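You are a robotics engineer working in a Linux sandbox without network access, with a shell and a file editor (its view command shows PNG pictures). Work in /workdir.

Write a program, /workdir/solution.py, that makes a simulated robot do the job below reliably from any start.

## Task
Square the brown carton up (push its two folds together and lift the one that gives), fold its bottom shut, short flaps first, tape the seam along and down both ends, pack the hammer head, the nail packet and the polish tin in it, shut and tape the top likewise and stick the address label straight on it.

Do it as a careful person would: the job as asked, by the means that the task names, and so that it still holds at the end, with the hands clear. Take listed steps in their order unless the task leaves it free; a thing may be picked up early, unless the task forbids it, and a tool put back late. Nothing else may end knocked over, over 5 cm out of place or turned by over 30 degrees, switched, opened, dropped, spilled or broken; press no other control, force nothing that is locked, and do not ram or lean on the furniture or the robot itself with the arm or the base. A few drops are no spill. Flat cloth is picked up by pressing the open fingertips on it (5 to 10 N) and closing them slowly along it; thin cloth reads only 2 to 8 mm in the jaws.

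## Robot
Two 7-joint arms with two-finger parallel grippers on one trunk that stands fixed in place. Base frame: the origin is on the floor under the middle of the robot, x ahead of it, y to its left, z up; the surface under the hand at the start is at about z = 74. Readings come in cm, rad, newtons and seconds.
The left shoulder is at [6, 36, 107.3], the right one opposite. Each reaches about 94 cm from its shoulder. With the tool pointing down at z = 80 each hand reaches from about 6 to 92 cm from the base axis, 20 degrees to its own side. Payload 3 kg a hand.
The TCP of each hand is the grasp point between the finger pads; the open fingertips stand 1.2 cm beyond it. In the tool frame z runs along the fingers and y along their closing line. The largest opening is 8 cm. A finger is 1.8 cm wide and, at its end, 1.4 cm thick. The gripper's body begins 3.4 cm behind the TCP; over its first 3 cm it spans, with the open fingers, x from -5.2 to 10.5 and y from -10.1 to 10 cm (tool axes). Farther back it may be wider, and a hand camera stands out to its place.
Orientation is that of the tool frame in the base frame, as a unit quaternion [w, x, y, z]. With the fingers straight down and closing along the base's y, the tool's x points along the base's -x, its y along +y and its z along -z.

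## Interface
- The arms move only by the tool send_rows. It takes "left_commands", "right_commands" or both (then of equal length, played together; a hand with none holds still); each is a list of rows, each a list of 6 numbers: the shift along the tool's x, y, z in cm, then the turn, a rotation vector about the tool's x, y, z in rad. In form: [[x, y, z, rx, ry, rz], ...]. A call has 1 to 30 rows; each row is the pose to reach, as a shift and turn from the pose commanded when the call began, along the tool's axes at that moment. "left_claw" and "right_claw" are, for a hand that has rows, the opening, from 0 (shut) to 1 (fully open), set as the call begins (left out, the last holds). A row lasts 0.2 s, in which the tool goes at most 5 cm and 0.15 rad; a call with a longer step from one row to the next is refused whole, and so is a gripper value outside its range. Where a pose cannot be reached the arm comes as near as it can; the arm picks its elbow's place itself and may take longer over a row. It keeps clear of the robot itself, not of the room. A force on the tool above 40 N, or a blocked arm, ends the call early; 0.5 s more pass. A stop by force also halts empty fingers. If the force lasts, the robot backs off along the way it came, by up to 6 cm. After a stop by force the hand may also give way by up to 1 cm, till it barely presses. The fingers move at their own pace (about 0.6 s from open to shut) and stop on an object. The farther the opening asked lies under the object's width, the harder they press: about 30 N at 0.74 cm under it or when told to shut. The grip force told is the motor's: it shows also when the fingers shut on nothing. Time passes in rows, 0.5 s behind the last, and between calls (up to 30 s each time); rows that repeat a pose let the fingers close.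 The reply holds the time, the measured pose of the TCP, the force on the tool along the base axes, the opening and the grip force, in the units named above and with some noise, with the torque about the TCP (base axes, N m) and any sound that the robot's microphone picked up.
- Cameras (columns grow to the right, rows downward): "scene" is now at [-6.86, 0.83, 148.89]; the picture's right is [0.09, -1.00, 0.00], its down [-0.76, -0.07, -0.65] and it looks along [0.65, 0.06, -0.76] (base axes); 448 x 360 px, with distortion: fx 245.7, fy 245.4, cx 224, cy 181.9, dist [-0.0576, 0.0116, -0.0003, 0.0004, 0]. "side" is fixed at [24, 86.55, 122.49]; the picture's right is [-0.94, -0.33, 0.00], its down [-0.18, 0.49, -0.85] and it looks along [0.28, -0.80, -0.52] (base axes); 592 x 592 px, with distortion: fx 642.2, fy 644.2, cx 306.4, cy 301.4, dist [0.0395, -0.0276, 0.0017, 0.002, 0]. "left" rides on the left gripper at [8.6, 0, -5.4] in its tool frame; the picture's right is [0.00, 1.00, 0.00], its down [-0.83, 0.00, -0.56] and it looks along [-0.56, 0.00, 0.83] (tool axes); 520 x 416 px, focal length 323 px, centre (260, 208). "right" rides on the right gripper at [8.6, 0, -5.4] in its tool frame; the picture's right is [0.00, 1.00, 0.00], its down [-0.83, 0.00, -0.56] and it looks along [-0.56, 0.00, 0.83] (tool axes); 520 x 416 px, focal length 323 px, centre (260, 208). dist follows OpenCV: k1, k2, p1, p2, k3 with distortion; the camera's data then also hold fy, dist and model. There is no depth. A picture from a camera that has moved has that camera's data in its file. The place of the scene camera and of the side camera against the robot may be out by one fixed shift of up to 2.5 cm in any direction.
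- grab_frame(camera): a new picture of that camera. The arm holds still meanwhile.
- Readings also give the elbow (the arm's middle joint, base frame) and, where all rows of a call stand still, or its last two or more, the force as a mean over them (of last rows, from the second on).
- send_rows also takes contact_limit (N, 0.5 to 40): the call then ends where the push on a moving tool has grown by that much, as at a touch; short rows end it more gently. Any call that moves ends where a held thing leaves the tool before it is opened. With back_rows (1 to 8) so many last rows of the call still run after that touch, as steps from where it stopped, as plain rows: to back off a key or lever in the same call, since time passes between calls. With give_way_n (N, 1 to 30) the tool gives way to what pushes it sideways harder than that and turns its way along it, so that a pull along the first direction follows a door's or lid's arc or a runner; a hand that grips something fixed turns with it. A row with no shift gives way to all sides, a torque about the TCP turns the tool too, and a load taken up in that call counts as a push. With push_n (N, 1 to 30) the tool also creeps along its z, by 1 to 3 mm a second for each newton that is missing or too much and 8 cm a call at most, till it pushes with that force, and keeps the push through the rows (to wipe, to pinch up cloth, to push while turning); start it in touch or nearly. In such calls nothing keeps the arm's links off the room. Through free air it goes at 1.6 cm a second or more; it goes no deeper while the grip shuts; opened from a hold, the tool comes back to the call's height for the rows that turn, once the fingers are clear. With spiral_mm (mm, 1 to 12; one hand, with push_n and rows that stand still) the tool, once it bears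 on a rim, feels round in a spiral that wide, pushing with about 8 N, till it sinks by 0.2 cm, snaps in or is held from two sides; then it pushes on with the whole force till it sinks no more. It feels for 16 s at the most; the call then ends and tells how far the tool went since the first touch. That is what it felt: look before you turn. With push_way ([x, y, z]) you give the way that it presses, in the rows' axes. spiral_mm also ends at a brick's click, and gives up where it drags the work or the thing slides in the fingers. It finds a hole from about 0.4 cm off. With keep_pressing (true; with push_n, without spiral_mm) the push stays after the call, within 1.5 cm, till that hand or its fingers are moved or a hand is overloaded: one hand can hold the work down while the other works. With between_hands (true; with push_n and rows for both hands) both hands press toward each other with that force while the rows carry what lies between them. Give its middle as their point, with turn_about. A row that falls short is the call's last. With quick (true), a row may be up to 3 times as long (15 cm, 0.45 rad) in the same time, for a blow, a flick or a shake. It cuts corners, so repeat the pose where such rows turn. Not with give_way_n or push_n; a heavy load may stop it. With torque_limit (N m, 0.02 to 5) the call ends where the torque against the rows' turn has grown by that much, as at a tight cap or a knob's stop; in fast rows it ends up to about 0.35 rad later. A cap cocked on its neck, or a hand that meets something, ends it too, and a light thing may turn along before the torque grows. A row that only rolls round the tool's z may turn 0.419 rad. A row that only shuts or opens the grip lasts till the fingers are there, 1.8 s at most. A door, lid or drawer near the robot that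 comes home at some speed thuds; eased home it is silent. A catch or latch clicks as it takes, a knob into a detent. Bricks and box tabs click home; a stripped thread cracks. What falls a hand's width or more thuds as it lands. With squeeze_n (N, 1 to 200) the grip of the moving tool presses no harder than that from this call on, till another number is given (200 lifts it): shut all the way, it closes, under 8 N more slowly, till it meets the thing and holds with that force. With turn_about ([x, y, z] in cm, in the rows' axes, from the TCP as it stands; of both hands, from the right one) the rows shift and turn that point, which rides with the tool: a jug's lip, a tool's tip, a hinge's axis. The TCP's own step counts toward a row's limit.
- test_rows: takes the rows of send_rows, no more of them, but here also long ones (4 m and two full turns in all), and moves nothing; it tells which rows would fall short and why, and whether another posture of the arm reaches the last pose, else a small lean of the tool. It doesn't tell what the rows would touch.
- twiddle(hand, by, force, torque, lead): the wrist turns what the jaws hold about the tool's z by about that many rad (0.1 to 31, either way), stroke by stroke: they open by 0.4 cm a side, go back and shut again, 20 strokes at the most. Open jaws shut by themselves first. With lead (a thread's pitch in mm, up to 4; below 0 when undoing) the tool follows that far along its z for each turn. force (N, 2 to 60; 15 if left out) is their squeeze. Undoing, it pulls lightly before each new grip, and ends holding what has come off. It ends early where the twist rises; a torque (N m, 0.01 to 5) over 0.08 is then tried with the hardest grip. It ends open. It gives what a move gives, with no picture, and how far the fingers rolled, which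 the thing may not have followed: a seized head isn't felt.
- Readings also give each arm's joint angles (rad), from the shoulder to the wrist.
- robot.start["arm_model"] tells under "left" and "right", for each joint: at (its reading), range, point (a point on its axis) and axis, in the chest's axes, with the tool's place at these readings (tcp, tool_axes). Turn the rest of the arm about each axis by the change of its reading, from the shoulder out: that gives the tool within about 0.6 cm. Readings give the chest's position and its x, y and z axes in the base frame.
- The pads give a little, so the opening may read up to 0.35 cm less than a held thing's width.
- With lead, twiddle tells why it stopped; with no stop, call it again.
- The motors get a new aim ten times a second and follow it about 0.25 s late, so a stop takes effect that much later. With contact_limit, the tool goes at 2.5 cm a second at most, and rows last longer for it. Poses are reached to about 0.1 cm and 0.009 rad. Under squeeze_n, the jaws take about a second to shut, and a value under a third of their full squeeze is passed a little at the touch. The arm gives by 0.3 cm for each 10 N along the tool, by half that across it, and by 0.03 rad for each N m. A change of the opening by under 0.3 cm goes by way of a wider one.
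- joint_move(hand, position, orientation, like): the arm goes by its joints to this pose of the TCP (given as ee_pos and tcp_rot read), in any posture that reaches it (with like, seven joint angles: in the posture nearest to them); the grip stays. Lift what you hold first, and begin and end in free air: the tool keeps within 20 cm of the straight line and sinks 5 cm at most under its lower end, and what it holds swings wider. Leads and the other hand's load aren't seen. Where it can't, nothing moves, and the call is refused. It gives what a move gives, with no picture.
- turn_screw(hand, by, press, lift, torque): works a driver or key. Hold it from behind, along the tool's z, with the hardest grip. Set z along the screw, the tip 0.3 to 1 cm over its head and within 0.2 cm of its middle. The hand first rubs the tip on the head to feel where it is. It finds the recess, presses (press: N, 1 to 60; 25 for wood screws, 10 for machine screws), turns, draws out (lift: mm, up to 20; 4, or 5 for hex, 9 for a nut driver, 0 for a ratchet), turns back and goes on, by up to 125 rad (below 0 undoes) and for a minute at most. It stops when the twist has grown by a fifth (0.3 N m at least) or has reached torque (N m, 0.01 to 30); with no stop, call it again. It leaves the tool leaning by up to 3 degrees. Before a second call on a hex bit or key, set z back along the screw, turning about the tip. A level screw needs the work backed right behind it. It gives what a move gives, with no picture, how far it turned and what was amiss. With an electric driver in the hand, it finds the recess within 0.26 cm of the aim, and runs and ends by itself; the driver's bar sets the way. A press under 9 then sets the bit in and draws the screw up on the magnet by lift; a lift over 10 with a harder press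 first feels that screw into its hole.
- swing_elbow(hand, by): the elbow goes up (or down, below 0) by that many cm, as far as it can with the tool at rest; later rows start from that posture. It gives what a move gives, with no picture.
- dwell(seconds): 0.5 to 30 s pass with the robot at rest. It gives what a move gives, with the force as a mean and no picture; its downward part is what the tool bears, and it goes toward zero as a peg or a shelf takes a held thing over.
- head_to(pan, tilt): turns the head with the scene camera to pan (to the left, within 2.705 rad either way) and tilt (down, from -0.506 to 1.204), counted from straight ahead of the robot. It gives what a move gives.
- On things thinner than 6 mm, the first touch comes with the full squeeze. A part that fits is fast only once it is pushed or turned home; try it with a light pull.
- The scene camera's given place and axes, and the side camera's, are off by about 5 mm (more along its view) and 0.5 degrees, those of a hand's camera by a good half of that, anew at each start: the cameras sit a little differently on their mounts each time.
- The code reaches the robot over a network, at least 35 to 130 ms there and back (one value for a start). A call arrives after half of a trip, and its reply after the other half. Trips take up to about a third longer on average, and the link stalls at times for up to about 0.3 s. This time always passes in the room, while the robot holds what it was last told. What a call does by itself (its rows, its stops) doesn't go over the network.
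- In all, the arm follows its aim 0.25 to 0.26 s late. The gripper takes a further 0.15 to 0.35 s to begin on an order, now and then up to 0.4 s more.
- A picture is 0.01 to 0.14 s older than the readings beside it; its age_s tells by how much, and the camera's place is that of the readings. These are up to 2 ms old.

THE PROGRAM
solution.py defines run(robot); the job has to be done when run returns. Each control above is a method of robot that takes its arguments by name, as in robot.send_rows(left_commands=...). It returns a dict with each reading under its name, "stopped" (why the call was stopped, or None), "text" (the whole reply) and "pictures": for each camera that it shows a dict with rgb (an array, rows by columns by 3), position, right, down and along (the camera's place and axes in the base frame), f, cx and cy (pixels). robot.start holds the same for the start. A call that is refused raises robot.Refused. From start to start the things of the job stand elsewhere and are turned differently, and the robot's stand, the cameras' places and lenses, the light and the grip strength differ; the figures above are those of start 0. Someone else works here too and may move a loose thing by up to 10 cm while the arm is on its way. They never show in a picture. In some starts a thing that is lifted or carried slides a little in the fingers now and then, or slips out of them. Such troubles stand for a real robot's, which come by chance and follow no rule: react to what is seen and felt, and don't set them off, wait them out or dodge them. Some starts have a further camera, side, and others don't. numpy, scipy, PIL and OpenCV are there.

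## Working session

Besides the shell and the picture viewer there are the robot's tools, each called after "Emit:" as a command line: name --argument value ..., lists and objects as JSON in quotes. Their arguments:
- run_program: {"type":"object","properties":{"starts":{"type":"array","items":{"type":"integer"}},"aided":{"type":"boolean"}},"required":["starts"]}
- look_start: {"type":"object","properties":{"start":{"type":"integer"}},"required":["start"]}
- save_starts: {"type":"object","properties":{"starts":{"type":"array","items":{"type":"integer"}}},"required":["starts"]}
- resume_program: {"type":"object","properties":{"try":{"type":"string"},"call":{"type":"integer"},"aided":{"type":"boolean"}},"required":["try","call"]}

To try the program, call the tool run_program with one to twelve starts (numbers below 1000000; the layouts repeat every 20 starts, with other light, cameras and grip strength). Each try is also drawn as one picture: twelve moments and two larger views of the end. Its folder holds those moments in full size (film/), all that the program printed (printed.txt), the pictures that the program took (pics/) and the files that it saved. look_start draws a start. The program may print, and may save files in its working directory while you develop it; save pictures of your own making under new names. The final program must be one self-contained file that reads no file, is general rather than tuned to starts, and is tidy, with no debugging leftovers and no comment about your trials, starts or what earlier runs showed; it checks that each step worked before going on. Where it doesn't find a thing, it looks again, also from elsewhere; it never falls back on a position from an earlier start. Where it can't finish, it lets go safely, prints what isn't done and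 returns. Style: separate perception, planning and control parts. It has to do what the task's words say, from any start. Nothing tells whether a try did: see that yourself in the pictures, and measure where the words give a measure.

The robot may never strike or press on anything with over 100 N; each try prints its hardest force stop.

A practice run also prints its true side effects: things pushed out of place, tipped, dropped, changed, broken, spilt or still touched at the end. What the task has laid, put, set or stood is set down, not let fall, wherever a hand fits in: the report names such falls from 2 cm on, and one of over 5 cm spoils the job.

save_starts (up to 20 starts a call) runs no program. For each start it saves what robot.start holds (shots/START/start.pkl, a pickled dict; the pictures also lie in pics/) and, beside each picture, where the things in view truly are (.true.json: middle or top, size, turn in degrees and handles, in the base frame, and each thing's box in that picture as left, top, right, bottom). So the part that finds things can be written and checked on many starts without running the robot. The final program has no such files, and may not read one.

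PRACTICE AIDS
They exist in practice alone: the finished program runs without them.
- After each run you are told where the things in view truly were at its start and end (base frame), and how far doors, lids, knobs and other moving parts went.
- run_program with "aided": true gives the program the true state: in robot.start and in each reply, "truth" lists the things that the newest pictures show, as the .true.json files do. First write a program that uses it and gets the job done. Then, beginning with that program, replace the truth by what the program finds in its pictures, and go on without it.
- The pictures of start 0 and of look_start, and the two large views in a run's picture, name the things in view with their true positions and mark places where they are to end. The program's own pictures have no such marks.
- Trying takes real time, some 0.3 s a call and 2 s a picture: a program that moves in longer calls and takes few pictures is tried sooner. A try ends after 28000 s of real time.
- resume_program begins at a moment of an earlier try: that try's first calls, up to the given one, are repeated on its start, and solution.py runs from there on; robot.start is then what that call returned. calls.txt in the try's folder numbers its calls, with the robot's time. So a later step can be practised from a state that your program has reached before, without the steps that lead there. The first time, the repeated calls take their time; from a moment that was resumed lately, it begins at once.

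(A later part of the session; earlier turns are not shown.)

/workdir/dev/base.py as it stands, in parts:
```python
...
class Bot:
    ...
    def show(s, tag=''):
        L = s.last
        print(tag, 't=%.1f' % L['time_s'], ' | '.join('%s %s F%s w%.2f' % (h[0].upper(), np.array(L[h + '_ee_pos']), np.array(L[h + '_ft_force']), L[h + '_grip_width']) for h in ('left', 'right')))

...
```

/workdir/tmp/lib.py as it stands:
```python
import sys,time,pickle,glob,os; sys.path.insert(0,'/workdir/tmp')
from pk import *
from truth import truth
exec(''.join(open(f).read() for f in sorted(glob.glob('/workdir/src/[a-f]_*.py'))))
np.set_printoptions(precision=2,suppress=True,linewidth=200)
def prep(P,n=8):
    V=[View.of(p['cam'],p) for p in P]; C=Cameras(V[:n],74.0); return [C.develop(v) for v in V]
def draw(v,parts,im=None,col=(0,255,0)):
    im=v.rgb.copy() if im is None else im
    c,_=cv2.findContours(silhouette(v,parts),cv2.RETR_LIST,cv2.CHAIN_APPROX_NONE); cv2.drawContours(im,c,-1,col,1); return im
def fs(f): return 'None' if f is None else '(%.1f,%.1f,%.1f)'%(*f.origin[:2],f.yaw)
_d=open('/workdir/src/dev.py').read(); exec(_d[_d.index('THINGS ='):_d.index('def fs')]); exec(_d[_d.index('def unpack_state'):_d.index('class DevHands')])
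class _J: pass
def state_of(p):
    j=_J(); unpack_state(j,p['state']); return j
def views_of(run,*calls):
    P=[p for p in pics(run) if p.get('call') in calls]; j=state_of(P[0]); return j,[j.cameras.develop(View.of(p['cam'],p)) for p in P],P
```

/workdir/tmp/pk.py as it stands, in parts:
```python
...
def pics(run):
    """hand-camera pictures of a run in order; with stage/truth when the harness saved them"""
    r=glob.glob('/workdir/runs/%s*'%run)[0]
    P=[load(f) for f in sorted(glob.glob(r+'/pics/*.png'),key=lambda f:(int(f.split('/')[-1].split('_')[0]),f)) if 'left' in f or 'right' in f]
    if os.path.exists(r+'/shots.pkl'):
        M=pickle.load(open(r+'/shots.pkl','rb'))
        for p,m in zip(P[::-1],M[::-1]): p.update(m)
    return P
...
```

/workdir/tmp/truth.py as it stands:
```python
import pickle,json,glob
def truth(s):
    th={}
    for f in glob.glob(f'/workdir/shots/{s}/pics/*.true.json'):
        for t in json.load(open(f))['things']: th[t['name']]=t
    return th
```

Emit:
run_program --starts '[245,247,251,252,253,254,255,256,257,259]'

```text
start 245: the program ran to its end; ended at 988 s after 365 calls; force stops 0; side effects: none; picture: runs/082_start245/film.png
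truly, at the start (base frame, cm): brown carton middle [56.0, 24.0, 74.2], turned -90.0 degrees; hammer head middle [73.4, 35.5, 75.5], turned -161.0 degrees; brown carton inside top [52.0, 24.0, 81.3], turned -90.0 degrees; nail packet middle [56.1, 49.8, 75.4], turned 142.0 degrees; polish tin middle [55.4, -30.3, 75.6], turned -51.0 degrees; address label middle [66.3, 48.0, 81.5], turned -90.0 degrees; brown carton left bottom flap middle [48.3, 27.0, 74.8], turned to 0.0 degrees (shut 90.0, open 0.0); brown carton back bottom flap middle [47.9, 10.0, 75.1], turned to 0.0 degrees (shut 90.0, open 0.0); brown carton right bottom flap middle [48.3, 7.0, 74.4], turned to -0.0 degrees (shut 90.0, open 0.0); brown carton front bottom flap middle [47.9, 24.0, 74.2], turned to 0.0 degrees (shut 90.0, open 0.0); brown carton left wall middle [56.0, 27.0, 74.8], turned to 2.0 degrees (shut 90.0, open 0.0); brown carton back wall middle [56.0, 10.0, 75.1], turned to 178.0 degrees (shut 90.0, open 0.0); label feeder middle [70.1, 48.0, 77.7], turned -90.0 degrees; brown carton left top flap middle [63.7, 27.0, 74.8], turned to 0.0 degrees (shut 90.0, open 0.0); brown carton back top flap middle [64.1, 10.0, 75.1], turned to 0.0 degrees (shut 90.0, open 0.0); red tape gun middle [62.4, -11.6, 76.9], turned 10.0 degrees
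truly, at the end (base frame, cm): brown carton middle [54.3, 7.8, 78.7], turned -165.0 degrees; hammer head middle [54.4, 17.9, 76.2], turned -165.0 degrees; brown carton inside top [52.4, 14.8, 74.8], turned -165.0 degrees; nail packet middle [55.3, 13.7, 76.1], turned -164.0 degrees; polish tin middle [48.4, 12.9, 76.3], turned 138.0 degrees; address label middle [51.1, 18.2, 83.5], turned -75.0 degrees; brown carton back top flap middle [50.9, 18.1, 83.3], turned to 90.3 degrees (shut 90.0, open 0.0); brown carton front top flap middle [53.4, 11.3, 83.3], turned to 90.2 degrees (shut 90.0, open 0.0); brown carton left top flap middle [58.5, 16.3, 82.9], turned to 89.9 degrees (shut 90.0, open 0.0); brown carton right top flap middle [45.7, 13.1, 82.9], turned to 89.9 degrees (shut 90.0, open 0.0); brown carton back wall middle [49.9, 21.5, 78.7], turned to 92.6 degrees (shut 90.0, open 0.0); red tape gun middle [62.9, -11.6, 76.9], turned 10.0 degrees; brown carton left wall middle [61.9, 17.4, 78.7], turned to 87.4 degrees (shut 90.0, open 0.0); brown carton right wall middle [42.3, 12.0, 78.7], turned to 87.4 degrees (shut 90.0, open 0.0); brown carton back bottom flap middle [50.9, 18.1, 74.2], turned to 90.0 degrees (shut 90.0, open 0.0); brown carton front bottom flap middle [53.4, 11.3, 74.2], turned to 90.0 degrees (shut 90.0, open 0.0)
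truly, parts that move: brown carton left bottom flap turns from 90 (shut) to 0 (open) degrees: 0 at the start, 0 to 156.9 on the way, 89.6 at the end; brown carton back bottom flap turns from 90 (shut) to 0 (open) degrees: 0 at the start, -0.1 to 90.5 on the way, 90 at the end; brown carton right bottom flap turns from 90 (shut) to 0 (open) degrees: -0 at the start, -0 to 154.5 on the way, 89.7 at the end; brown carton front bottom flap turns from 90 (shut) to 0 (open) degrees: 0 at the start, 0 to 90.5 on the way, 90 at the end; brown carton left wall turns from 90 (shut) to 0 (open) degrees: 2 at the start, 2 to 135 on the way, 87.4 at the end; brown carton back wall turns from 90 (shut) to 0 (open) degrees: 178 at the start, 45 to 178 on the way, 92.6 at the end; brown carton left top flap turns from 90 (shut) to 0 (open) degrees: 0 at the start, 0 to 136.1 on the way, 89.9 at the end; brown carton back top flap turns from 90 (shut) to 0 (open) degrees: 0 at the start, -156.2 to 90.3 on the way, 90.3 at the end

start 247: the program ran to its end; ended at 1021 s after 378 calls; force stops 0; side effects: none; picture: runs/082_start247/film.png
truly, at the start (base frame, cm): brown carton middle [44.4, 1.1, 74.2], turned -115.0 degrees; hammer head middle [45.6, 39.6, 75.5], turned 4.0 degrees; brown carton inside top [40.8, 2.8, 81.3], turned -115.0 degrees; nail packet middle [41.4, 25.5, 75.4], turned -142.0 degrees; polish tin middle [39.0, -41.7, 75.6], turned 47.0 degrees; address label middle [57.1, 26.5, 81.5], turned -110.0 degrees; label feeder middle [60.6, 25.2, 77.7], turned -110.0 degrees; red tape gun middle [52.4, -26.6, 76.9], turned 10.0 degrees; brown carton back top flap middle [45.8, -15.0, 75.1], turned to 0.0 degrees (shut 90.0, open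 0.0); brown carton front top flap middle [51.8, -2.3, 74.2], turned to 0.0 degrees (shut 90.0, open 0.0); brown carton left top flap middle [52.7, 0.6, 74.8], turned to 0.0 degrees (shut 90.0, open 0.0); brown carton back wall middle [38.5, -11.6, 75.1], turned to 178.0 degrees (shut 90.0, open 0.0); brown carton left wall middle [45.7, 3.8, 74.8], turned to 2.0 degrees (shut 90.0, open 0.0); leaflet middle [81.4, 9.6, 87.3], turned -89.0 degrees; brown carton back bottom flap middle [31.1, -8.1, 75.1], turned to 0.0 degrees (shut 90.0, open 0.0); brown carton left bottom flap middle [38.7, 7.1, 74.8], turned to 0.0 degrees (shut 90.0, open 0.0)
truly, at the end (base frame, cm): brown carton middle [53.6, -5.7, 78.7], turned -179.0 degrees; hammer head middle [55.3, 4.0, 76.1], turned 1.0 degrees; brown carton inside top [53.5, 1.5, 74.8], turned -179.0 degrees; nail packet middle [56.7, -0.3, 76.1], turned 1.0 degrees; polish tin middle [49.1, 0.4, 76.3], turned 43.0 degrees; address label middle [53.1, 5.3, 83.5], turned -92.0 degrees; brown carton back top flap middle [52.8, 5.1, 83.3], turned to 90.3 degrees (shut 90.0, open 0.0); brown carton front top flap middle [53.5, -2.1, 83.3], turned to 90.2 degrees (shut 90.0, open 0.0); brown carton right top flap middle [46.6, 1.5, 82.9], turned to 89.9 degrees (shut 90.0, open 0.0); brown carton left top flap middle [59.8, 1.4, 82.9], turned to 89.9 degrees (shut 90.0, open 0.0); brown carton back wall middle [52.8, 8.6, 78.7], turned to 92.5 degrees (shut 90.0, open 0.0); brown carton right wall middle [43.0, 1.3, 78.7], turned to 87.5 degrees (shut 90.0, open 0.0); red tape gun middle [52.7, -26.5, 76.9], turned 10.0 degrees; brown carton left wall middle [63.4, 1.7, 78.7], turned to 87.5 degrees (shut 90.0, open 0.0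); label feeder middle [60.7, 25.2, 77.7], turned -110.0 degrees; brown carton back bottom flap middle [52.8, 5.1, 74.2], turned to 90.0 degrees (shut 90.0, open 0.0)
truly, parts that move: brown carton back top flap turns from 90 (shut) to 0 (open) degrees: 0 at the start, -156.7 to 90.3 on the way, 90.3 at the end; brown carton front top flap turns from 90 (shut) to 0 (open) degrees: 0 at the start, -158.7 to 90.6 on the way, 90.2 at the end; brown carton left top flap turns from 90 (shut) to 0 (open) degrees: 0 at the start, 0 to 136.3 on the way, 89.9 at the end; brown carton back wall turns from 90 (shut) to 0 (open) degrees: 178 at the start, 45 to 178 on the way, 92.5 at the end; brown carton left wall turns from 90 (shut) to 0 (open) degrees: 2 at the start, 2 to 135 on the way, 87.5 at the end; brown carton back bottom flap turns from 90 (shut) to 0 (open) degrees: 0 at the start, -0.2 to 90.5 on the way, 90 at the end; brown carton left bottom flap turns from 90 (shut) to 0 (open) degrees: 0 at the start, 0 to 155.6 on the way, 89.6 at the end; brown carton right bottom flap turns from 90 (shut) to 0 (open) degrees: -0 at the start, -0 to 156.7 on the way, 89.7 at the end
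Trying to pack the hammer head: a move was stopped (stopped in row 7 (left hand): the held thing left the tool; the commanded pose is now the measured one).

start 251: the program ran to its end; ended at 1176 s after 465 calls; force stops 0; side effects: none; picture: runs/082_start251/film.png
truly, at the start (base frame, cm): hammer head middle [37.9, 30.5, 75.5], turned -101.0 degrees; brown carton inside top [53.5, 9.1, 81.3], turned -153.0 degrees; nail packet middle [44.6, 41.5, 75.4], turned 58.0 degrees; polish tin middle [48.7, -43.9, 75.6], turned -70.0 degrees; address label middle [56.3, 33.0, 81.5], turned -90.0 degrees; red tape gun middle [52.4, -26.6, 76.9], turned 10.0 degrees; brown carton back top flap middle [46.6, -8.0, 75.1], turned to 0.0 degrees (shut 90.0, open 0.0); brown carton front top flap middle [59.0, -1.7, 74.2], turned to 0.0 degrees (shut 90.0, open 0.0); brown carton left top flap middle [61.5, 0.1, 74.8], turned to 0.0 degrees (shut 90.0, open 0.0); brown carton right top flap middle [43.7, -9.1, 74.4], turned to -0.0 degrees (shut 90.0, open 0.0); label feeder middle [60.1, 33.0, 77.7], turned -90.0 degrees; leaflet middle [80.9, 2.0, 87.3], turned -90.0 degrees; brown carton back wall middle [42.9, -0.8, 75.1], turned to 178.0 degrees (shut 90.0, open 0.0); brown carton left wall middle [58.0, 7.0, 74.8], turned to 2.0 degrees (shut 90.0, open 0.0); brown carton right wall middle [40.2, -2.2, 74.4], turned to 2.0 degrees (shut 90.0, open 0.0); brown carton back bottom flap middle [39.2, 6.5, 75.1], turned to 0.0 degrees (shut 90.0, open 0.0)
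truly, at the end (base frame, cm): brown carton middle [52.6, 1.2, 78.7], turned -171.0 degrees; hammer head middle [52.7, 11.0, 76.1], turned 10.0 degrees; brown carton inside top [51.5, 8.3, 74.8], turned -171.0 degrees; nail packet middle [53.7, 7.0, 76.0], turned -169.0 degrees; polish tin middle [46.8, 6.6, 76.3], turned -35.0 degrees; address label middle [50.5, 12.0, 83.5], turned -82.0 degrees; brown carton back top flap middle [50.4, 11.8, 83.3], turned to 90.3 degrees (shut 90.0, open 0.0); brown carton front top flap middle [52.1, 4.8, 83.3], turned to 90.1 degrees (shut 90.0, open 0.0); brown carton right top flap middle [44.7, 7.4, 82.9], turned to 89.9 degrees (shut 90.0, open 0.0); brown carton left top flap middle [57.8, 9.1, 82.9], turned to 89.9 degrees (shut 90.0, open 0.0); brown carton back wall middle [49.8, 15.3, 78.7], turned to 92.7 degrees (shut 90.0, open 0.0); brown carton right wall middle [41.2, 6.8, 78.7], turned to 87.3 degrees (shut 90.0, open 0.0); brown carton left wall middle [61.3, 9.8, 78.7], turned to 87.3 degrees (shut 90.0, open 0.0); leaflet middle [80.9, 2.0, 87.3], turned -90.0 degrees; label feeder middle [60.1, 33.0, 77.7], turned -90.0 degrees; red tape gun middle [54.2, -26.2, 76.9], turned 9.0 degrees
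truly, parts that move: brown carton back top flap turns from 90 (shut) to 0 (open) degrees: 0 at the start, -155.4 to 90.3 on the way, 90.3 at the end; brown carton front top flap turns from 90 (shut) to 0 (open) degrees: 0 at the start, -156.1 to 90.6 on the way, 90.1 at the end; brown carton left top flap turns from 90 (shut) to 0 (open) degrees: 0 at the start, 0 to 136.6 on the way, 89.9 at the end; brown carton right top flap turns from 90 (shut) to 0 (open) degrees: -0 at the start, -0 to 133.7 on the way, 89.9 at the end; brown carton back wall turns from 90 (shut) to 0 (open) degrees: 178 at the start, 45 to 178 on the way, 92.7 at the end; brown carton left wall turns from 90 (shut) to 0 (open) degrees: 2 at the start, 2 to 135 on the way, 87.3 at the end; brown carton right wall turns from 90 (shut) to 0 (open) degrees: 2 at the start, 2 to 135 on the way, 87.3 at the end; brown carton back bottom flap turns from 90 (shut) to 0 (open) degrees: 0 at the start, -0.1 to 90.5 on the way, 90 at the end
Trying to shut and tape the top: the roller does not run on the seam.

start 252: the program ran to its end; ended at 1276 s after 538 calls; force stops 0; side effects: none; picture: runs/082_start252/film.png
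truly, at the start (base frame, cm): brown carton middle [38.1, 10.9, 74.2], turned -68.0 degrees; hammer head middle [29.8, 37.6, 75.5], turned -22.0 degrees; brown carton inside top [34.5, 9.4, 81.3], turned -68.0 degrees; nail packet middle [40.5, 38.9, 75.4], turned -82.0 degrees; polish tin middle [42.2, -39.0, 75.6], turned -160.0 degrees; address label middle [47.5, 32.0, 81.5], turned -87.0 degrees; leaflet middle [75.1, -0.9, 87.3], turned -90.0 degrees; label feeder middle [51.3, 32.2, 77.7], turned -87.0 degrees; brown carton back top flap middle [50.9, 1.0, 75.1], turned to 0.0 degrees (shut 90.0, open 0.0); brown carton back wall middle [43.4, -2.1, 75.1], turned to 178.0 degrees (shut 90.0, open 0.0); red tape gun middle [47.4, -21.6, 76.9], turned 10.0 degrees; brown carton back bottom flap middle [35.8, -5.1, 75.1], turned to 0.0 degrees (shut 90.0, open 0.0); brown carton front top flap middle [45.7, 13.9, 74.2], turned to 0.0 degrees (shut 90.0, open 0.0); brown carton left top flap middle [44.2, 16.6, 74.8], turned to 0.0 degrees (shut 90.0, open 0.0); brown carton left wall middle [37.0, 13.7, 74.8], turned to 2.0 degrees (shut 90.0, open 0.0); brown carton front bottom flap middle [30.6, 7.9, 74.2], turned to 0.0 degrees (shut 90.0, open 0.0)
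truly, at the end (base frame, cm): brown carton middle [46.2, 2.8, 78.7], turned -167.0 degrees; hammer head middle [46.7, 12.8, 76.2], turned -168.0 degrees; brown carton inside top [44.5, 9.8, 74.8], turned -167.0 degrees; nail packet middle [47.8, 8.9, 76.1], turned 13.0 degrees; polish tin middle [40.6, 8.5, 76.3], turned 35.0 degrees; address label middle [43.5, 13.6, 83.5], turned -85.0 degrees; brown carton back top flap middle [43.1, 13.2, 83.3], turned to 90.3 degrees (shut 90.0, open 0.0); brown carton left top flap middle [50.7, 11.1, 82.9], turned to 89.9 degrees (shut 90.0, open 0.0); brown carton front top flap middle [45.3, 6.3, 83.3], turned to 90.2 degrees (shut 90.0, open 0.0); brown carton right top flap middle [37.8, 8.4, 82.9], turned to 89.9 degrees (shut 90.0, open 0.0); brown carton back wall middle [42.3, 16.7, 78.7], turned to 92.6 degrees (shut 90.0, open 0.0); label feeder middle [51.3, 32.2, 77.7], turned -87.0 degrees; brown carton left wall middle [54.2, 12.1, 78.7], turned to 87.4 degrees (shut 90.0, open 0.0)
truly, parts that move: brown carton back top flap turns from 90 (shut) to 0 (open) degrees: 0 at the start, -157.9 to 90.3 on the way, 90.3 at the end; brown carton back wall turns from 90 (shut) to 0 (open) degrees: 178 at the start, 45 to 178 on the way, 92.6 at the end; brown carton back bottom flap turns from 90 (shut) to 0 (open) degrees: 0 at the start, -0.3 to 90.5 on the way, 90 at the end; brown carton front top flap turns from 90 (shut) to 0 (open) degrees: 0 at the start, -155 to 90.6 on the way, 90.2 at the end; brown carton left top flap turns from 90 (shut) to 0 (open) degrees: 0 at the start, 0 to 135.9 on the way, 89.9 at the end; brown carton left wall turns from 90 (shut) to 0 (open) degrees: 2 at the start, 2 to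 135 on the way, 87.4 at the end; brown carton front bottom flap turns from 90 (shut) to 0 (open) degrees: 0 at the start, 0 to 90.5 on the way, 90 at the end; brown carton left bottom flap turns from 90 (shut) to 0 (open) degrees: 0 at the start, 0 to 158.2 on the way, 89.6 at the end
Trying to shut and tape the top: a move was stopped (stopped in row 17 (right hand): the held thing left the tool; the commanded pose is now the measured one).
Trying to stick the label on: the label is not straight.
Trying to stick the label on: the label feeder is not to be seen.
Trying to stick the label on: the label feeder is not to be seen.
Trying to stick the label on: the label feeder is not to be seen.
Trying to stick the label on: the label feeder is not to be seen.
Trying to stick the label on: the label feeder is not to be seen.
Not done: stick the label on.

start 253: the program ran to its end; ended at 981 s after 363 calls; force stops 0; side effects: none; picture: runs/082_start253/film.png
truly, at the start (base frame, cm): brown carton middle [43.8, 7.4, 74.2], turned -115.0 degrees; hammer head middle [30.0, 27.4, 75.5], turned 92.0 degrees; brown carton inside top [40.2, 9.0, 81.3], turned -115.0 degrees; nail packet middle [33.5, 43.0, 75.4], turned -155.0 degrees; polish tin middle [26.4, -21.0, 75.6], turned -164.0 degrees; address label middle [46.4, 30.7, 81.5], turned -84.0 degrees; leaflet middle [77.1, -5.7, 87.3], turned -93.0 degrees; label feeder middle [50.2, 31.2, 77.7], turned -84.0 degrees; brown carton front top flap middle [51.1, 3.9, 74.2], turned to 0.0 degrees (shut 90.0, open 0.0); brown carton left top flap middle [52.0, 6.8, 74.8], turned to 0.0 degrees (shut 90.0, open 0.0); brown carton back top flap middle [45.3, -8.7, 75.1], turned to 0.0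 degrees (shut 90.0, open 0.0); brown carton left wall middle [45.0, 10.1, 74.8], turned to 2.0 degrees (shut 90.0, open 0.0); red tape gun middle [47.4, -26.6, 76.9], turned 10.0 degrees; brown carton back wall middle [37.9, -5.3, 75.1], turned to 178.0 degrees (shut 90.0, open 0.0); brown carton left bottom flap middle [38.0, 13.4, 74.8], turned to 0.0 degrees (shut 90.0, open 0.0); brown carton front bottom flap middle [36.4, 10.8, 74.2], turned to 0.0 degrees (shut 90.0, open 0.0)
truly, at the end (base frame, cm): brown carton middle [46.5, 2.7, 78.7], turned -165.0 degrees; hammer head middle [46.9, 12.6, 76.2], turned -166.0 degrees; brown carton inside top [44.7, 9.6, 74.8], turned -165.0 degrees; nail packet middle [47.2, 8.4, 76.0], turned -164.0 degrees; polish tin middle [40.3, 7.9, 76.3], turned -152.0 degrees; address label middle [43.4, 13.2, 83.5], turned -75.0 degrees; brown carton back top flap middle [43.1, 12.9, 83.3], turned to 90.3 degrees (shut 90.0, open 0.0); brown carton front top flap middle [45.6, 6.1, 83.3], turned to 90.2 degrees (shut 90.0, open 0.0); brown carton left top flap middle [50.8, 11.0, 82.9], turned to 89.9 degrees (shut 90.0, open 0.0); brown carton right top flap middle [37.9, 8.0, 82.9], turned to 89.9 degrees (shut 90.0, open 0.0); brown carton back wall middle [42.2, 16.4, 78.7], turned to 92.7 degrees (shut 90.0, open 0.0); label feeder middle [50.2, 31.2, 77.7], turned -84.0 degrees; leaflet middle [77.1, -5.7, 87.3], turned -93.0 degrees; brown carton left wall middle [54.2, 12.1, 78.7], turned to 87.3 degrees (shut 90.0, open 0.0); brown carton right wall middle [34.5, 6.9, 78.7], turned to 87.3 degrees (shut 90.0, open 0.0); brown carton back bottom flap middle [43.1, 12.9, 74.2], turned to 90.0 degrees (shut 90.0, open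 0.0)
truly, parts that move: brown carton front top flap turns from 90 (shut) to 0 (open) degrees: 0 at the start, -153.8 to 90.6 on the way, 90.2 at the end; brown carton left top flap turns from 90 (shut) to 0 (open) degrees: 0 at the start, 0 to 136.1 on the way, 89.9 at the end; brown carton back top flap turns from 90 (shut) to 0 (open) degrees: 0 at the start, -157.2 to 90.3 on the way, 90.3 at the end; brown carton left wall turns from 90 (shut) to 0 (open) degrees: 2 at the start, 2 to 135 on the way, 87.3 at the end; brown carton back wall turns from 90 (shut) to 0 (open) degrees: 178 at the start, 45 to 178 on the way, 92.7 at the end; brown carton left bottom flap turns from 90 (shut) to 0 (open) degrees: 0 at the start, 0 to 157 on the way, 89.7 at the end; brown carton front bottom flap turns from 90 (shut) to 0 (open) degrees: 0 at the start, 0 to 90.5 on the way, 90 at the end; brown carton right bottom flap turns from 90 (shut) to 0 (open) degrees: -0 at the start, -0 to 157.6 on the way, 89.7 at the end

start 254: the program ran to its end; ended at 989 s after 363 calls; force stops 0; side effects: none; picture: runs/082_start254/film.png
truly, at the start (base frame, cm): brown carton middle [50.6, 18.0, 74.2], turned -71.0 degrees; hammer head middle [34.3, 25.9, 75.5], turned -97.0 degrees; brown carton inside top [46.8, 16.7, 81.3], turned -71.0 degrees; nail packet middle [40.7, 38.7, 75.4], turned -44.0 degrees; polish tin middle [39.0, -38.5, 75.6], turned 136.0 degrees; address label middle [53.4, 41.7, 81.5], turned -107.0 degrees; brown carton right bottom flap middle [48.9, -0.6, 74.4], turned to -0.0 degrees (shut 90.0, open 0.0); brown carton back bottom flap middle [47.5, 2.1, 75.1], turned to 0.0 degrees (shut 90.0, open 0.0); red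 tape gun middle [52.4, -21.6, 76.9], turned 10.0 degrees; brown carton right wall middle [56.2, 2.0, 74.4], turned to 2.0 degrees (shut 90.0, open 0.0); brown carton back wall middle [55.2, 4.8, 75.1], turned to 178.0 degrees (shut 90.0, open 0.0); label feeder middle [57.0, 40.6, 77.7], turned -107.0 degrees; brown carton right top flap middle [63.5, 4.6, 74.4], turned to -0.0 degrees (shut 90.0, open 0.0); brown carton back top flap middle [62.9, 7.5, 75.1], turned to 0.0 degrees (shut 90.0, open 0.0); brown carton front bottom flap middle [42.9, 15.4, 74.2], turned to 0.0 degrees (shut 90.0, open 0.0); brown carton left bottom flap middle [42.3, 18.3, 74.8], turned to 0.0 degrees (shut 90.0, open 0.0)
truly, at the end (base frame, cm): brown carton middle [51.7, 2.9, 78.7], turned -170.0 degrees; hammer head middle [51.8, 12.6, 76.1], turned 10.0 degrees; brown carton inside top [50.5, 9.9, 74.8], turned -170.0 degrees; nail packet middle [53.6, 8.8, 76.1], turned 10.0 degrees; polish tin middle [45.8, 8.3, 76.3], turned 50.0 degrees; address label middle [49.2, 13.5, 83.5], turned -81.0 degrees; brown carton back top flap middle [49.3, 13.4, 83.3], turned to 90.3 degrees (shut 90.0, open 0.0); brown carton front top flap middle [51.1, 6.4, 83.3], turned to 90.2 degrees (shut 90.0, open 0.0); brown carton right top flap middle [43.6, 8.9, 82.9], turned to 89.9 degrees (shut 90.0, open 0.0); brown carton left top flap middle [56.7, 10.9, 82.9], turned to 89.9 degrees (shut 90.0, open 0.0); brown carton back wall middle [48.7, 16.9, 78.7], turned to 92.4 degrees (shut 90.0, open 0.0); brown carton left wall middle [60.2, 11.7, 78.7], turned to 87.6 degrees (shut 90.0, open 0.0); brown carton right wall middle [40.2, 8.1, 78.7], turned to 87.6 degrees (shut 90.0, open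 0.0); red tape gun middle [52.3, -21.0, 76.9], turned 11.0 degrees; brown carton back bottom flap middle [49.3, 13.4, 74.2], turned to 90.0 degrees (shut 90.0, open 0.0); label feeder middle [57.0, 40.6, 77.7], turned -107.0 degrees
truly, parts that move: brown carton right bottom flap turns from 90 (shut) to 0 (open) degrees: -0 at the start, -0 to 159.4 on the way, 89.7 at the end; brown carton back bottom flap turns from 90 (shut) to 0 (open) degrees: 0 at the start, 0 to 90.5 on the way, 90 at the end; brown carton right wall turns from 90 (shut) to 0 (open) degrees: 2 at the start, 2 to 135 on the way, 87.6 at the end; brown carton back wall turns from 90 (shut) to 0 (open) degrees: 178 at the start, 45 to 178 on the way, 92.4 at the end; brown carton right top flap turns from 90 (shut) to 0 (open) degrees: -0 at the start, -0 to 133.7 on the way, 89.9 at the end; brown carton back top flap turns from 90 (shut) to 0 (open) degrees: 0 at the start, -158.6 to 90.3 on the way, 90.3 at the end; brown carton front bottom flap turns from 90 (shut) to 0 (open) degrees: 0 at the start, 0 to 90.5 on the way, 90 at the end; brown carton left bottom flap turns from 90 (shut) to 0 (open) degrees: 0 at the start, 0 to 157 on the way, 89.6 at the end

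start 255: the program ran to its end; ended at 1052 s after 380 calls; force stops 0; side effects: none; picture: runs/082_start255/film.png
truly, at the start (base frame, cm): brown carton middle [52.2, 3.4, 74.2], turned -144.0 degrees; hammer head middle [34.8, 25.1, 75.5], turned -94.0 degrees; brown carton inside top [49.9, 6.6, 81.3], turned -144.0 degrees; nail packet middle [37.5, 38.0, 75.4], turned -172.0 degrees; polish tin middle [49.3, -43.0, 75.6], turned -146.0 degrees; address label middle [47.7, 37.0, 81.5], turned -107.0 degrees; label feeder middle [51.3, 35.9, 77.7], turned -107.0 degrees; brown carton back top flap middle [45.6, -11.4, 75.1], turned to 0.0 degrees (shut 90.0, open 0.0); brown carton front top flap middle [56.9, -3.2, 74.2], turned to 0.0 degrees (shut 90.0, open 0.0); brown carton back wall middle [40.8, -4.8, 75.1], turned to 178.0 degrees (shut 90.0, open 0.0); red tape gun middle [47.4, -26.6, 76.9], turned 10.0 degrees; brown carton left top flap middle [59.2, -1.1, 74.8], turned to 0.0 degrees (shut 90.0, open 0.0); brown carton left wall middle [54.6, 5.2, 74.8], turned to 2.0 degrees (shut 90.0, open 0.0); brown carton back bottom flap middle [36.1, 1.8, 75.1], turned to 0.0 degrees (shut 90.0, open 0.0); leaflet middle [77.4, 2.4, 87.3], turned -91.0 degrees; brown carton right bottom flap middle [33.9, -0.3, 74.4], turned to -0.0 degrees (shut 90.0, open 0.0)
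truly, at the end (base frame, cm): brown carton middle [49.7, 1.6, 78.7], turned -170.0 degrees; hammer head middle [49.9, 11.3, 76.1], turned 11.0 degrees; brown carton inside top [48.5, 8.7, 74.8], turned -170.0 degrees; nail packet middle [51.1, 7.3, 76.1], turned -168.0 degrees; polish tin middle [43.8, 7.0, 76.3], turned -80.0 degrees; address label middle [47.5, 12.2, 83.5], turned -80.0 degrees; brown carton back top flap middle [47.3, 12.1, 83.3], turned to 90.3 degrees (shut 90.0, open 0.0); brown carton front top flap middle [49.1, 5.1, 83.3], turned to 90.2 degrees (shut 90.0, open 0.0); brown carton right top flap middle [41.6, 7.6, 82.9], turned to 89.9 degrees (shut 90.0, open 0.0); brown carton back wall middle [46.7, 15.6, 78.7], turned to 92.6 degrees (shut 90.0, open 0.0); brown carton left top flap middle [54.7, 9.6, 82.9], turned to 89.9 degrees (shut 90.0, open 0.0); brown carton right wall middle [38.1, 6.9, 78.7], turned to 87.4 degrees (shut 90.0, open 0.0); label feeder middle [51.3, 35.9, 77.7], turned -107.0 degrees; leaflet middle [77.4, 2.4, 87.3], turned -91.0 degrees; brown carton left wall middle [58.2, 10.3, 78.7], turned to 87.4 degrees (shut 90.0, open 0.0); brown carton back bottom flap middle [47.3, 12.1, 74.2], turned to 90.0 degrees (shut 90.0, open 0.0)
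truly, parts that move: brown carton back top flap turns from 90 (shut) to 0 (open) degrees: 0 at the start, -157.3 to 90.3 on the way, 90.3 at the end; brown carton front top flap turns from 90 (shut) to 0 (open) degrees: 0 at the start, -154.6 to 90.6 on the way, 90.2 at the end; brown carton back wall turns from 90 (shut) to 0 (open) degrees: 178 at the start, 45 to 178 on the way, 92.6 at the end; brown carton left top flap turns from 90 (shut) to 0 (open) degrees: 0 at the start, 0 to 136.5 on the way, 89.9 at the end; brown carton left wall turns from 90 (shut) to 0 (open) degrees: 2 at the start, 2 to 135 on the way, 87.4 at the end; brown carton back bottom flap turns from 90 (shut) to 0 (open) degrees: 0 at the start, -0.1 to 90.5 on the way, 90 at the end; brown carton right bottom flap turns from 90 (shut) to 0 (open) degrees: -0 at the start, -0 to 158.9 on the way, 89.7 at the end; brown carton left bottom flap turns from 90 (shut) to 0 (open) degrees: 0 at the start, 0 to 156.4 on the way, 89.7 at the end

start 256: the program ran to its end; ended at 1248 s after 487 calls; force stops 0; side effects: none; picture: runs/082_start256/film.png
truly, at the start (base frame, cm): hammer head middle [36.5, 31.6, 75.5], turned -180.0 degrees; brown carton inside top [51.8, 13.9, 81.3], turned 173.0 degrees; nail packet middle [46.2, 44.0, 75.4], turned -56.0 degrees; polish tin middle [31.4, -27.2, 75.6], turned 16.0 degrees; address label middle [60.0, 34.6, 81.5], turned -100.0 degrees; brown carton left top flap middle [53.4, 1.9, 74.8], turned to 0.0 degrees (shut 90.0, open 0.0); brown carton front top flap middle [50.4, 1.8, 74.2], turned to 0.0 degrees (shut 90.0, open 0.0); brown carton back top flap middle [36.5, 3.5, 75.1], turned to 0.0 degrees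 (shut 90.0, open 0.0); brown carton back bottom flap middle [38.5, 19.7, 75.1], turned to 0.0 degrees (shut 90.0, open 0.0); brown carton right bottom flap middle [35.4, 19.7, 74.4], turned to -0.0 degrees (shut 90.0, open 0.0); brown carton left wall middle [54.4, 9.6, 74.8], turned to 2.0 degrees (shut 90.0, open 0.0); red tape gun middle [52.4, -26.6, 76.9], turned 10.0 degrees; brown carton right top flap middle [33.6, 4.3, 74.4], turned to -0.0 degrees (shut 90.0, open 0.0); brown carton back wall middle [37.5, 11.6, 75.1], turned to 178.0 degrees (shut 90.0, open 0.0); brown carton right wall middle [34.5, 12.0, 74.4], turned to 2.0 degrees (shut 90.0, open 0.0); label feeder middle [63.8, 34.0, 77.7], turned -100.0 degrees
truly, at the end (base frame, cm): brown carton middle [49.7, 6.5, 78.7], turned -164.0 degrees; hammer head middle [49.0, 16.3, 76.1], turned 17.0 degrees; brown carton inside top [47.8, 13.4, 74.8], turned -164.0 degrees; nail packet middle [50.2, 12.4, 76.0], turned 18.0 degrees; polish tin middle [43.4, 11.4, 76.3], turned -152.0 degrees; address label middle [46.4, 16.9, 83.5], turned -76.0 degrees; brown carton back top flap middle [46.2, 16.7, 83.3], turned to 90.3 degrees (shut 90.0, open 0.0); brown carton front top flap middle [48.8, 10.0, 83.3], turned to 90.2 degrees (shut 90.0, open 0.0); brown carton right top flap middle [41.1, 11.7, 82.9], turned to 89.9 degrees (shut 90.0, open 0.0); brown carton back wall middle [45.2, 20.2, 78.7], turned to 92.5 degrees (shut 90.0, open 0.0); brown carton left top flap middle [53.9, 15.0, 82.9], turned to 89.9 degrees (shut 90.0, open 0.0); brown carton right wall middle [37.7, 10.6, 78.7], turned to 87.5 degrees (shut 90.0, open 0.0); brown carton left wall middle [57.3, 16.2, 78.7], turned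 to 87.5 degrees (shut 90.0, open 0.0); brown carton back bottom flap middle [46.2, 16.7, 74.2], turned to 90.0 degrees (shut 90.0, open 0.0); brown carton front bottom flap middle [48.8, 10.0, 74.2], turned to 90.0 degrees (shut 90.0, open 0.0); brown carton right bottom flap middle [41.1, 11.7, 74.5], turned to 89.7 degrees (shut 90.0, open 0.0)
truly, parts that move: brown carton left top flap turns from 90 (shut) to 0 (open) degrees: 0 at the start, 0 to 136.5 on the way, 89.9 at the end; brown carton front top flap turns from 90 (shut) to 0 (open) degrees: 0 at the start, -156.5 to 90.6 on the way, 90.2 at the end; brown carton back top flap turns from 90 (shut) to 0 (open) degrees: 0 at the start, -156.9 to 90.3 on the way, 90.3 at the end; brown carton back bottom flap turns from 90 (shut) to 0 (open) degrees: 0 at the start, 0 to 90.5 on the way, 90 at the end; brown carton right bottom flap turns from 90 (shut) to 0 (open) degrees: -0 at the start, -0 to 157.4 on the way, 89.7 at the end; brown carton left wall turns from 90 (shut) to 0 (open) degrees: 2 at the start, 2 to 135 on the way, 87.5 at the end; brown carton right top flap turns from 90 (shut) to 0 (open) degrees: -0 at the start, -0.1 to 133.7 on the way, 89.9 at the end; brown carton back wall turns from 90 (shut) to 0 (open) degrees: 178 at the start, 45 to 178 on the way, 92.5 at the end
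Trying to shut and tape the bottom: a move was stopped (stopped in row 24 (right hand): the held thing left the tool; the commanded pose is now the measured one).
Trying to pack the hammer head: a move was stopped (stopped in row 7 (left hand): the held thing left the tool; the commanded pose is now the measured one).
Trying to pack the polish tin: a move was stopped (stopped in row 8 (left hand): the held thing left the tool; the commanded pose is now the measured one).

start 257: the program ran to its end; ended at 992 s after 364 calls; force stops 0; side effects: none; picture: runs/082_start257/film.png
truly, at the start (base frame, cm): brown carton middle [35.5, 8.4, 74.2], turned -78.0 degrees; hammer head middle [38.9, 34.8, 75.5], turned 63.0 degrees; brown carton inside top [31.6, 7.6, 81.3], turned -78.0 degrees; nail packet middle [47.9, 30.4, 75.4], turned 72.0 degrees; polish tin middle [44.8, -38.1, 75.6], turned -171.0 degrees; address label middle [60.2, 37.3, 81.5], turned -96.0 degrees; label feeder middle [64.0, 36.9, 77.7], turned -96.0 degrees; brown carton back top flap middle [46.3, -3.6, 75.1], turned to 0.0 degrees (shut 90.0, open 0.0); brown carton back wall middle [38.4, -5.3, 75.1], turned to 178.0 degrees (shut 90.0, open 0.0); red tape gun middle [47.4, -21.6, 76.9], turned 10.0 degrees; brown carton front top flap middle [43.4, 10.1, 74.2], turned to 0.0 degrees (shut 90.0, open 0.0); brown carton back bottom flap middle [30.4, -7.0, 75.1], turned to 0.0 degrees (shut 90.0, open 0.0); brown carton left top flap middle [42.4, 13.0, 74.8], turned to 0.0 degrees (shut 90.0, open 0.0); brown carton left wall middle [34.8, 11.4, 74.8], turned to 2.0 degrees (shut 90.0, open 0.0); brown carton front bottom flap middle [27.5, 6.7, 74.2],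 turned to 0.0 degrees (shut 90.0, open 0.0); brown carton left bottom flap middle [27.3, 9.8, 74.8], turned to 0.0 degrees (shut 90.0, open 0.0)
truly, at the end (base frame, cm): brown carton middle [50.8, 4.1, 78.7], turned -168.0 degrees; hammer head middle [51.7, 14.2, 76.2], turned -168.0 degrees; brown carton inside top [49.4, 11.2, 74.8], turned -168.0 degrees; nail packet middle [52.6, 10.1, 76.1], turned -168.0 degrees; polish tin middle [45.4, 9.8, 76.3], turned 19.0 degrees; address label middle [48.3, 14.6, 83.5], turned -78.0 degrees; brown carton back top flap middle [48.1, 14.6, 83.3], turned to 90.3 degrees (shut 90.0, open 0.0); brown carton front top flap middle [50.1, 7.6, 83.3], turned to 90.2 degrees (shut 90.0, open 0.0); brown carton right top flap middle [42.6, 9.9, 82.9], turned to 89.9 degrees (shut 90.0, open 0.0); brown carton left top flap middle [55.6, 12.3, 82.9], turned to 89.9 degrees (shut 90.0, open 0.0); brown carton back wall middle [47.3, 18.1, 78.7], turned to 92.7 degrees (shut 90.0, open 0.0); brown carton right wall middle [39.1, 9.1, 78.7], turned to 87.3 degrees (shut 90.0, open 0.0); brown carton left wall middle [59.1, 13.1, 78.7], turned to 87.3 degrees (shut 90.0, open 0.0); red tape gun middle [48.2, -21.0, 76.9], turned 11.0 degrees; leaflet middle [79.7, 7.0, 87.3], turned -85.0 degrees; brown carton back bottom flap middle [48.1, 14.6, 74.2], turned to 90.0 degrees (shut 90.0, open 0.0)
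truly, parts that move: brown carton back top flap turns from 90 (shut) to 0 (open) degrees: 0 at the start, -156.6 to 90.3 on the way, 90.3 at the end; brown carton back wall turns from 90 (shut) to 0 (open) degrees: 178 at the start, 45 to 178 on the way, 92.7 at the end; brown carton front top flap turns from 90 (shut) to 0 (open) degrees: 0 at the start, -155.8 to 90.6 on the way, 90.2 at the end; brown carton back bottom flap turns from 90 (shut) to 0 (open) degrees: 0 at the start, -0.2 to 90.5 on the way, 90 at the end; brown carton left top flap turns from 90 (shut) to 0 (open) degrees: 0 at the start, 0 to 136.1 on the way, 89.9 at the end; brown carton left wall turns from 90 (shut) to 0 (open) degrees: 2 at the start, 2 to 135 on the way, 87.3 at the end; brown carton front bottom flap turns from 90 (shut) to 0 (open) degrees: 0 at the start, 0 to 90.5 on the way, 90 at the end; brown carton left bottom flap turns from 90 (shut) to 0 (open) degrees: 0 at the start, 0 to 156.4 on the way, 89.6 at the end

start 259: the program ran to its end; ended at 1066 s after 380 calls; force stops 0; side effects: none; picture: runs/082_start259/film.png
truly, at the start (base frame, cm): brown carton middle [41.0, 9.0, 74.2], turned -90.0 degrees; hammer head middle [37.8, 39.3, 75.5], turned -84.0 degrees; brown carton inside top [37.0, 9.0, 81.3], turned -90.0 degrees; nail packet middle [28.9, 25.2, 75.4], turned -84.0 degrees; polish tin middle [34.0, -46.2, 75.6], turned 94.0 degrees; address label middle [51.3, 33.0, 81.5], turned -90.0 degrees; label feeder middle [55.1, 33.0, 77.7], turned -90.0 degrees; leaflet middle [75.9, 2.0, 87.3], turned -90.0 degrees; brown carton back top flap middle [49.1, -5.0, 75.1], turned to 0.0 degrees (shut 90.0, open 0.0); red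 tape gun middle [47.4, -26.6, 76.9], turned 10.0 degrees; brown carton left top flap middle [48.7, 12.0, 74.8], turned to 0.0 degrees (shut 90.0, open 0.0); brown carton left wall middle [41.0, 12.0, 74.8], turned to 2.0 degrees (shut 90.0, open 0.0); brown carton front top flap middle [49.1, 9.0, 74.2], turned to 0.0 degrees (shut 90.0, open 0.0); brown carton back wall middle [41.0, -5.0, 75.1], turned to 178.0 degrees (shut 90.0, open 0.0); brown carton left bottom flap middle [33.3, 12.0, 74.8], turned to 0.0 degrees (shut 90.0, open 0.0); brown carton front bottom flap middle [32.9, 9.0, 74.2], turned to 0.0 degrees (shut 90.0, open 0.0)
truly, at the end (base frame, cm): brown carton middle [48.6, 1.8, 78.7], turned -170.0 degrees; hammer head middle [48.5, 11.6, 76.1], turned 10.0 degrees; brown carton inside top [47.4, 8.9, 74.8], turned -170.0 degrees; nail packet middle [49.9, 7.8, 76.1], turned -168.0 degrees; polish tin middle [43.1, 6.9, 76.3], turned -19.0 degrees; address label middle [46.3, 12.4, 83.5], turned -79.0 degrees; brown carton back top flap middle [46.1, 12.3, 83.3], turned to 90.3 degrees (shut 90.0, open 0.0); brown carton front top flap middle [48.0, 5.3, 83.3], turned to 90.2 degrees (shut 90.0, open 0.0); brown carton right top flap middle [40.5, 7.8, 82.9], turned to 89.9 degrees (shut 90.0, open 0.0); brown carton left top flap middle [53.6, 9.9, 82.9], turned to 89.9 degrees (shut 90.0, open 0.0); brown carton back wall middle [45.5, 15.9, 78.7], turned to 92.7 degrees (shut 90.0, open 0.0); leaflet middle [75.9, 2.0, 87.3], turned -90.0 degrees; brown carton left wall middle [57.1, 10.6, 78.7], turned to 87.3 degrees (shut 90.0, open 0.0); brown carton right wall middle [37.0, 7.1, 78.7], turned to 87.3 degrees (shut 90.0, open 0.0);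 label feeder middle [55.1, 33.0, 77.7], turned -90.0 degrees; brown carton back bottom flap middle [46.1, 12.3, 74.2], turned to 90.0 degrees (shut 90.0, open 0.0)
truly, parts that move: brown carton back top flap turns from 90 (shut) to 0 (open) degrees: 0 at the start, -155.9 to 90.3 on the way, 90.3 at the end; brown carton left top flap turns from 90 (shut) to 0 (open) degrees: 0 at the start, 0 to 136.6 on the way, 89.9 at the end; brown carton left wall turns from 90 (shut) to 0 (open) degrees: 2 at the start, 2 to 135 on the way, 87.3 at the end; brown carton front top flap turns from 90 (shut) to 0 (open) degrees: 0 at the start, -158.1 to 90.6 on the way, 90.2 at the end; brown carton back wall turns from 90 (shut) to 0 (open) degrees: 178 at the start, 45 to 178 on the way, 92.7 at the end; brown carton left bottom flap turns from 90 (shut) to 0 (open) degrees: 0 at the start, 0 to 154.3 on the way, 89.7 at the end; brown carton front bottom flap turns from 90 (shut) to 0 (open) degrees: 0 at the start, 0 to 90.4 on the way, 90 at the end; brown carton back bottom flap turns from 90 (shut) to 0 (open) degrees: 0 at the start, -0.2 to 90.5 on the way, 90 at the end
```

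```bash
cd /workdir && cat tmp/ends.py && python tmp/ends.py 082 245 247 251 252 253 254 255 256 257 259 && cp tmp/m.png tmp/m1.png && cat > tmp/k1.py <<'E'
exec(open('/workdir/tmp/lib.py').read())
def label_pics(run):
    P=pics(run); k=[i for i,p in enumerate(P) if p['cam']=='left' and p['along'][2]>-0.75 and p['position'][2]<102][-1]; return P,k
if __name__=='__main__':
    Q=[]
    for s in (252,247,253,257):
        P,k=label_pics('082_start%d'%s); Q+=[P[k-1],P[k],P[k+1]]; print(s,P[k]['position'],P[k]['along'])
    show(Q[0::3]+Q[1::3]+Q[2::3],4,0.62)
E
python tmp/k1.py
```

```text
# python tmp/ends.py RUN start start ... : per start the far-end and near-end views of bottom and top tape, and the last look
import sys; sys.path.insert(0,'/workdir/tmp')
from pk import *
g=lambda im:(255*(im/255.)**0.7).astype(np.uint8)
run=sys.argv[1]; ims=[]; names=[]
for s in sys.argv[2:]:
    P=pics('%s_start%s'%(run,s))
    # end views: left camera about 19 above the top and tilted 22 degrees, followed by the right one tilted 36
    E=[k for k,p in enumerate(P[:-1]) if p['cam']=='left' and P[k+1]['cam']=='right' and abs(np.degrees(np.arccos(-p['along'][2]))-22)<2.5 and abs(np.degrees(np.arccos(-P[k+1]['along'][2]))-36)<3 and p['position'][2]<112]
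    B=[k for k in E if P[k]['position'][2]>106][-1:]; T=[k for k in E if P[k]['position'][2]<106][-1:]
    for K,n in ((B,'bottom'),(T,'top')):
        for d in (0,1):
            ims.append(g(P[K[0]+d]['rgb'][(216,150)[d]:,140:400][:200]) if K else np.zeros((200,260,3),np.uint8)); names.append('%s %s %s'%(s,n,('far','near')[d]))
    ims.append(P[-2]['rgb'][100:300,130:390]); names.append(s+' end')
mont(ims,5,0.85 if len(sys.argv)<9 else 0.62,names)
252 [33.31 10.89 94.29] [ 0.72 -0.12 -0.68]
247 [42.82  4.82 94.22] [ 0.68 -0.26 -0.68]
253 [33.53 10.43 94.26] [ 0.73 -0.09 -0.68]
257 [38.25 12.44 94.19] [ 0.72 -0.12 -0.68]
```

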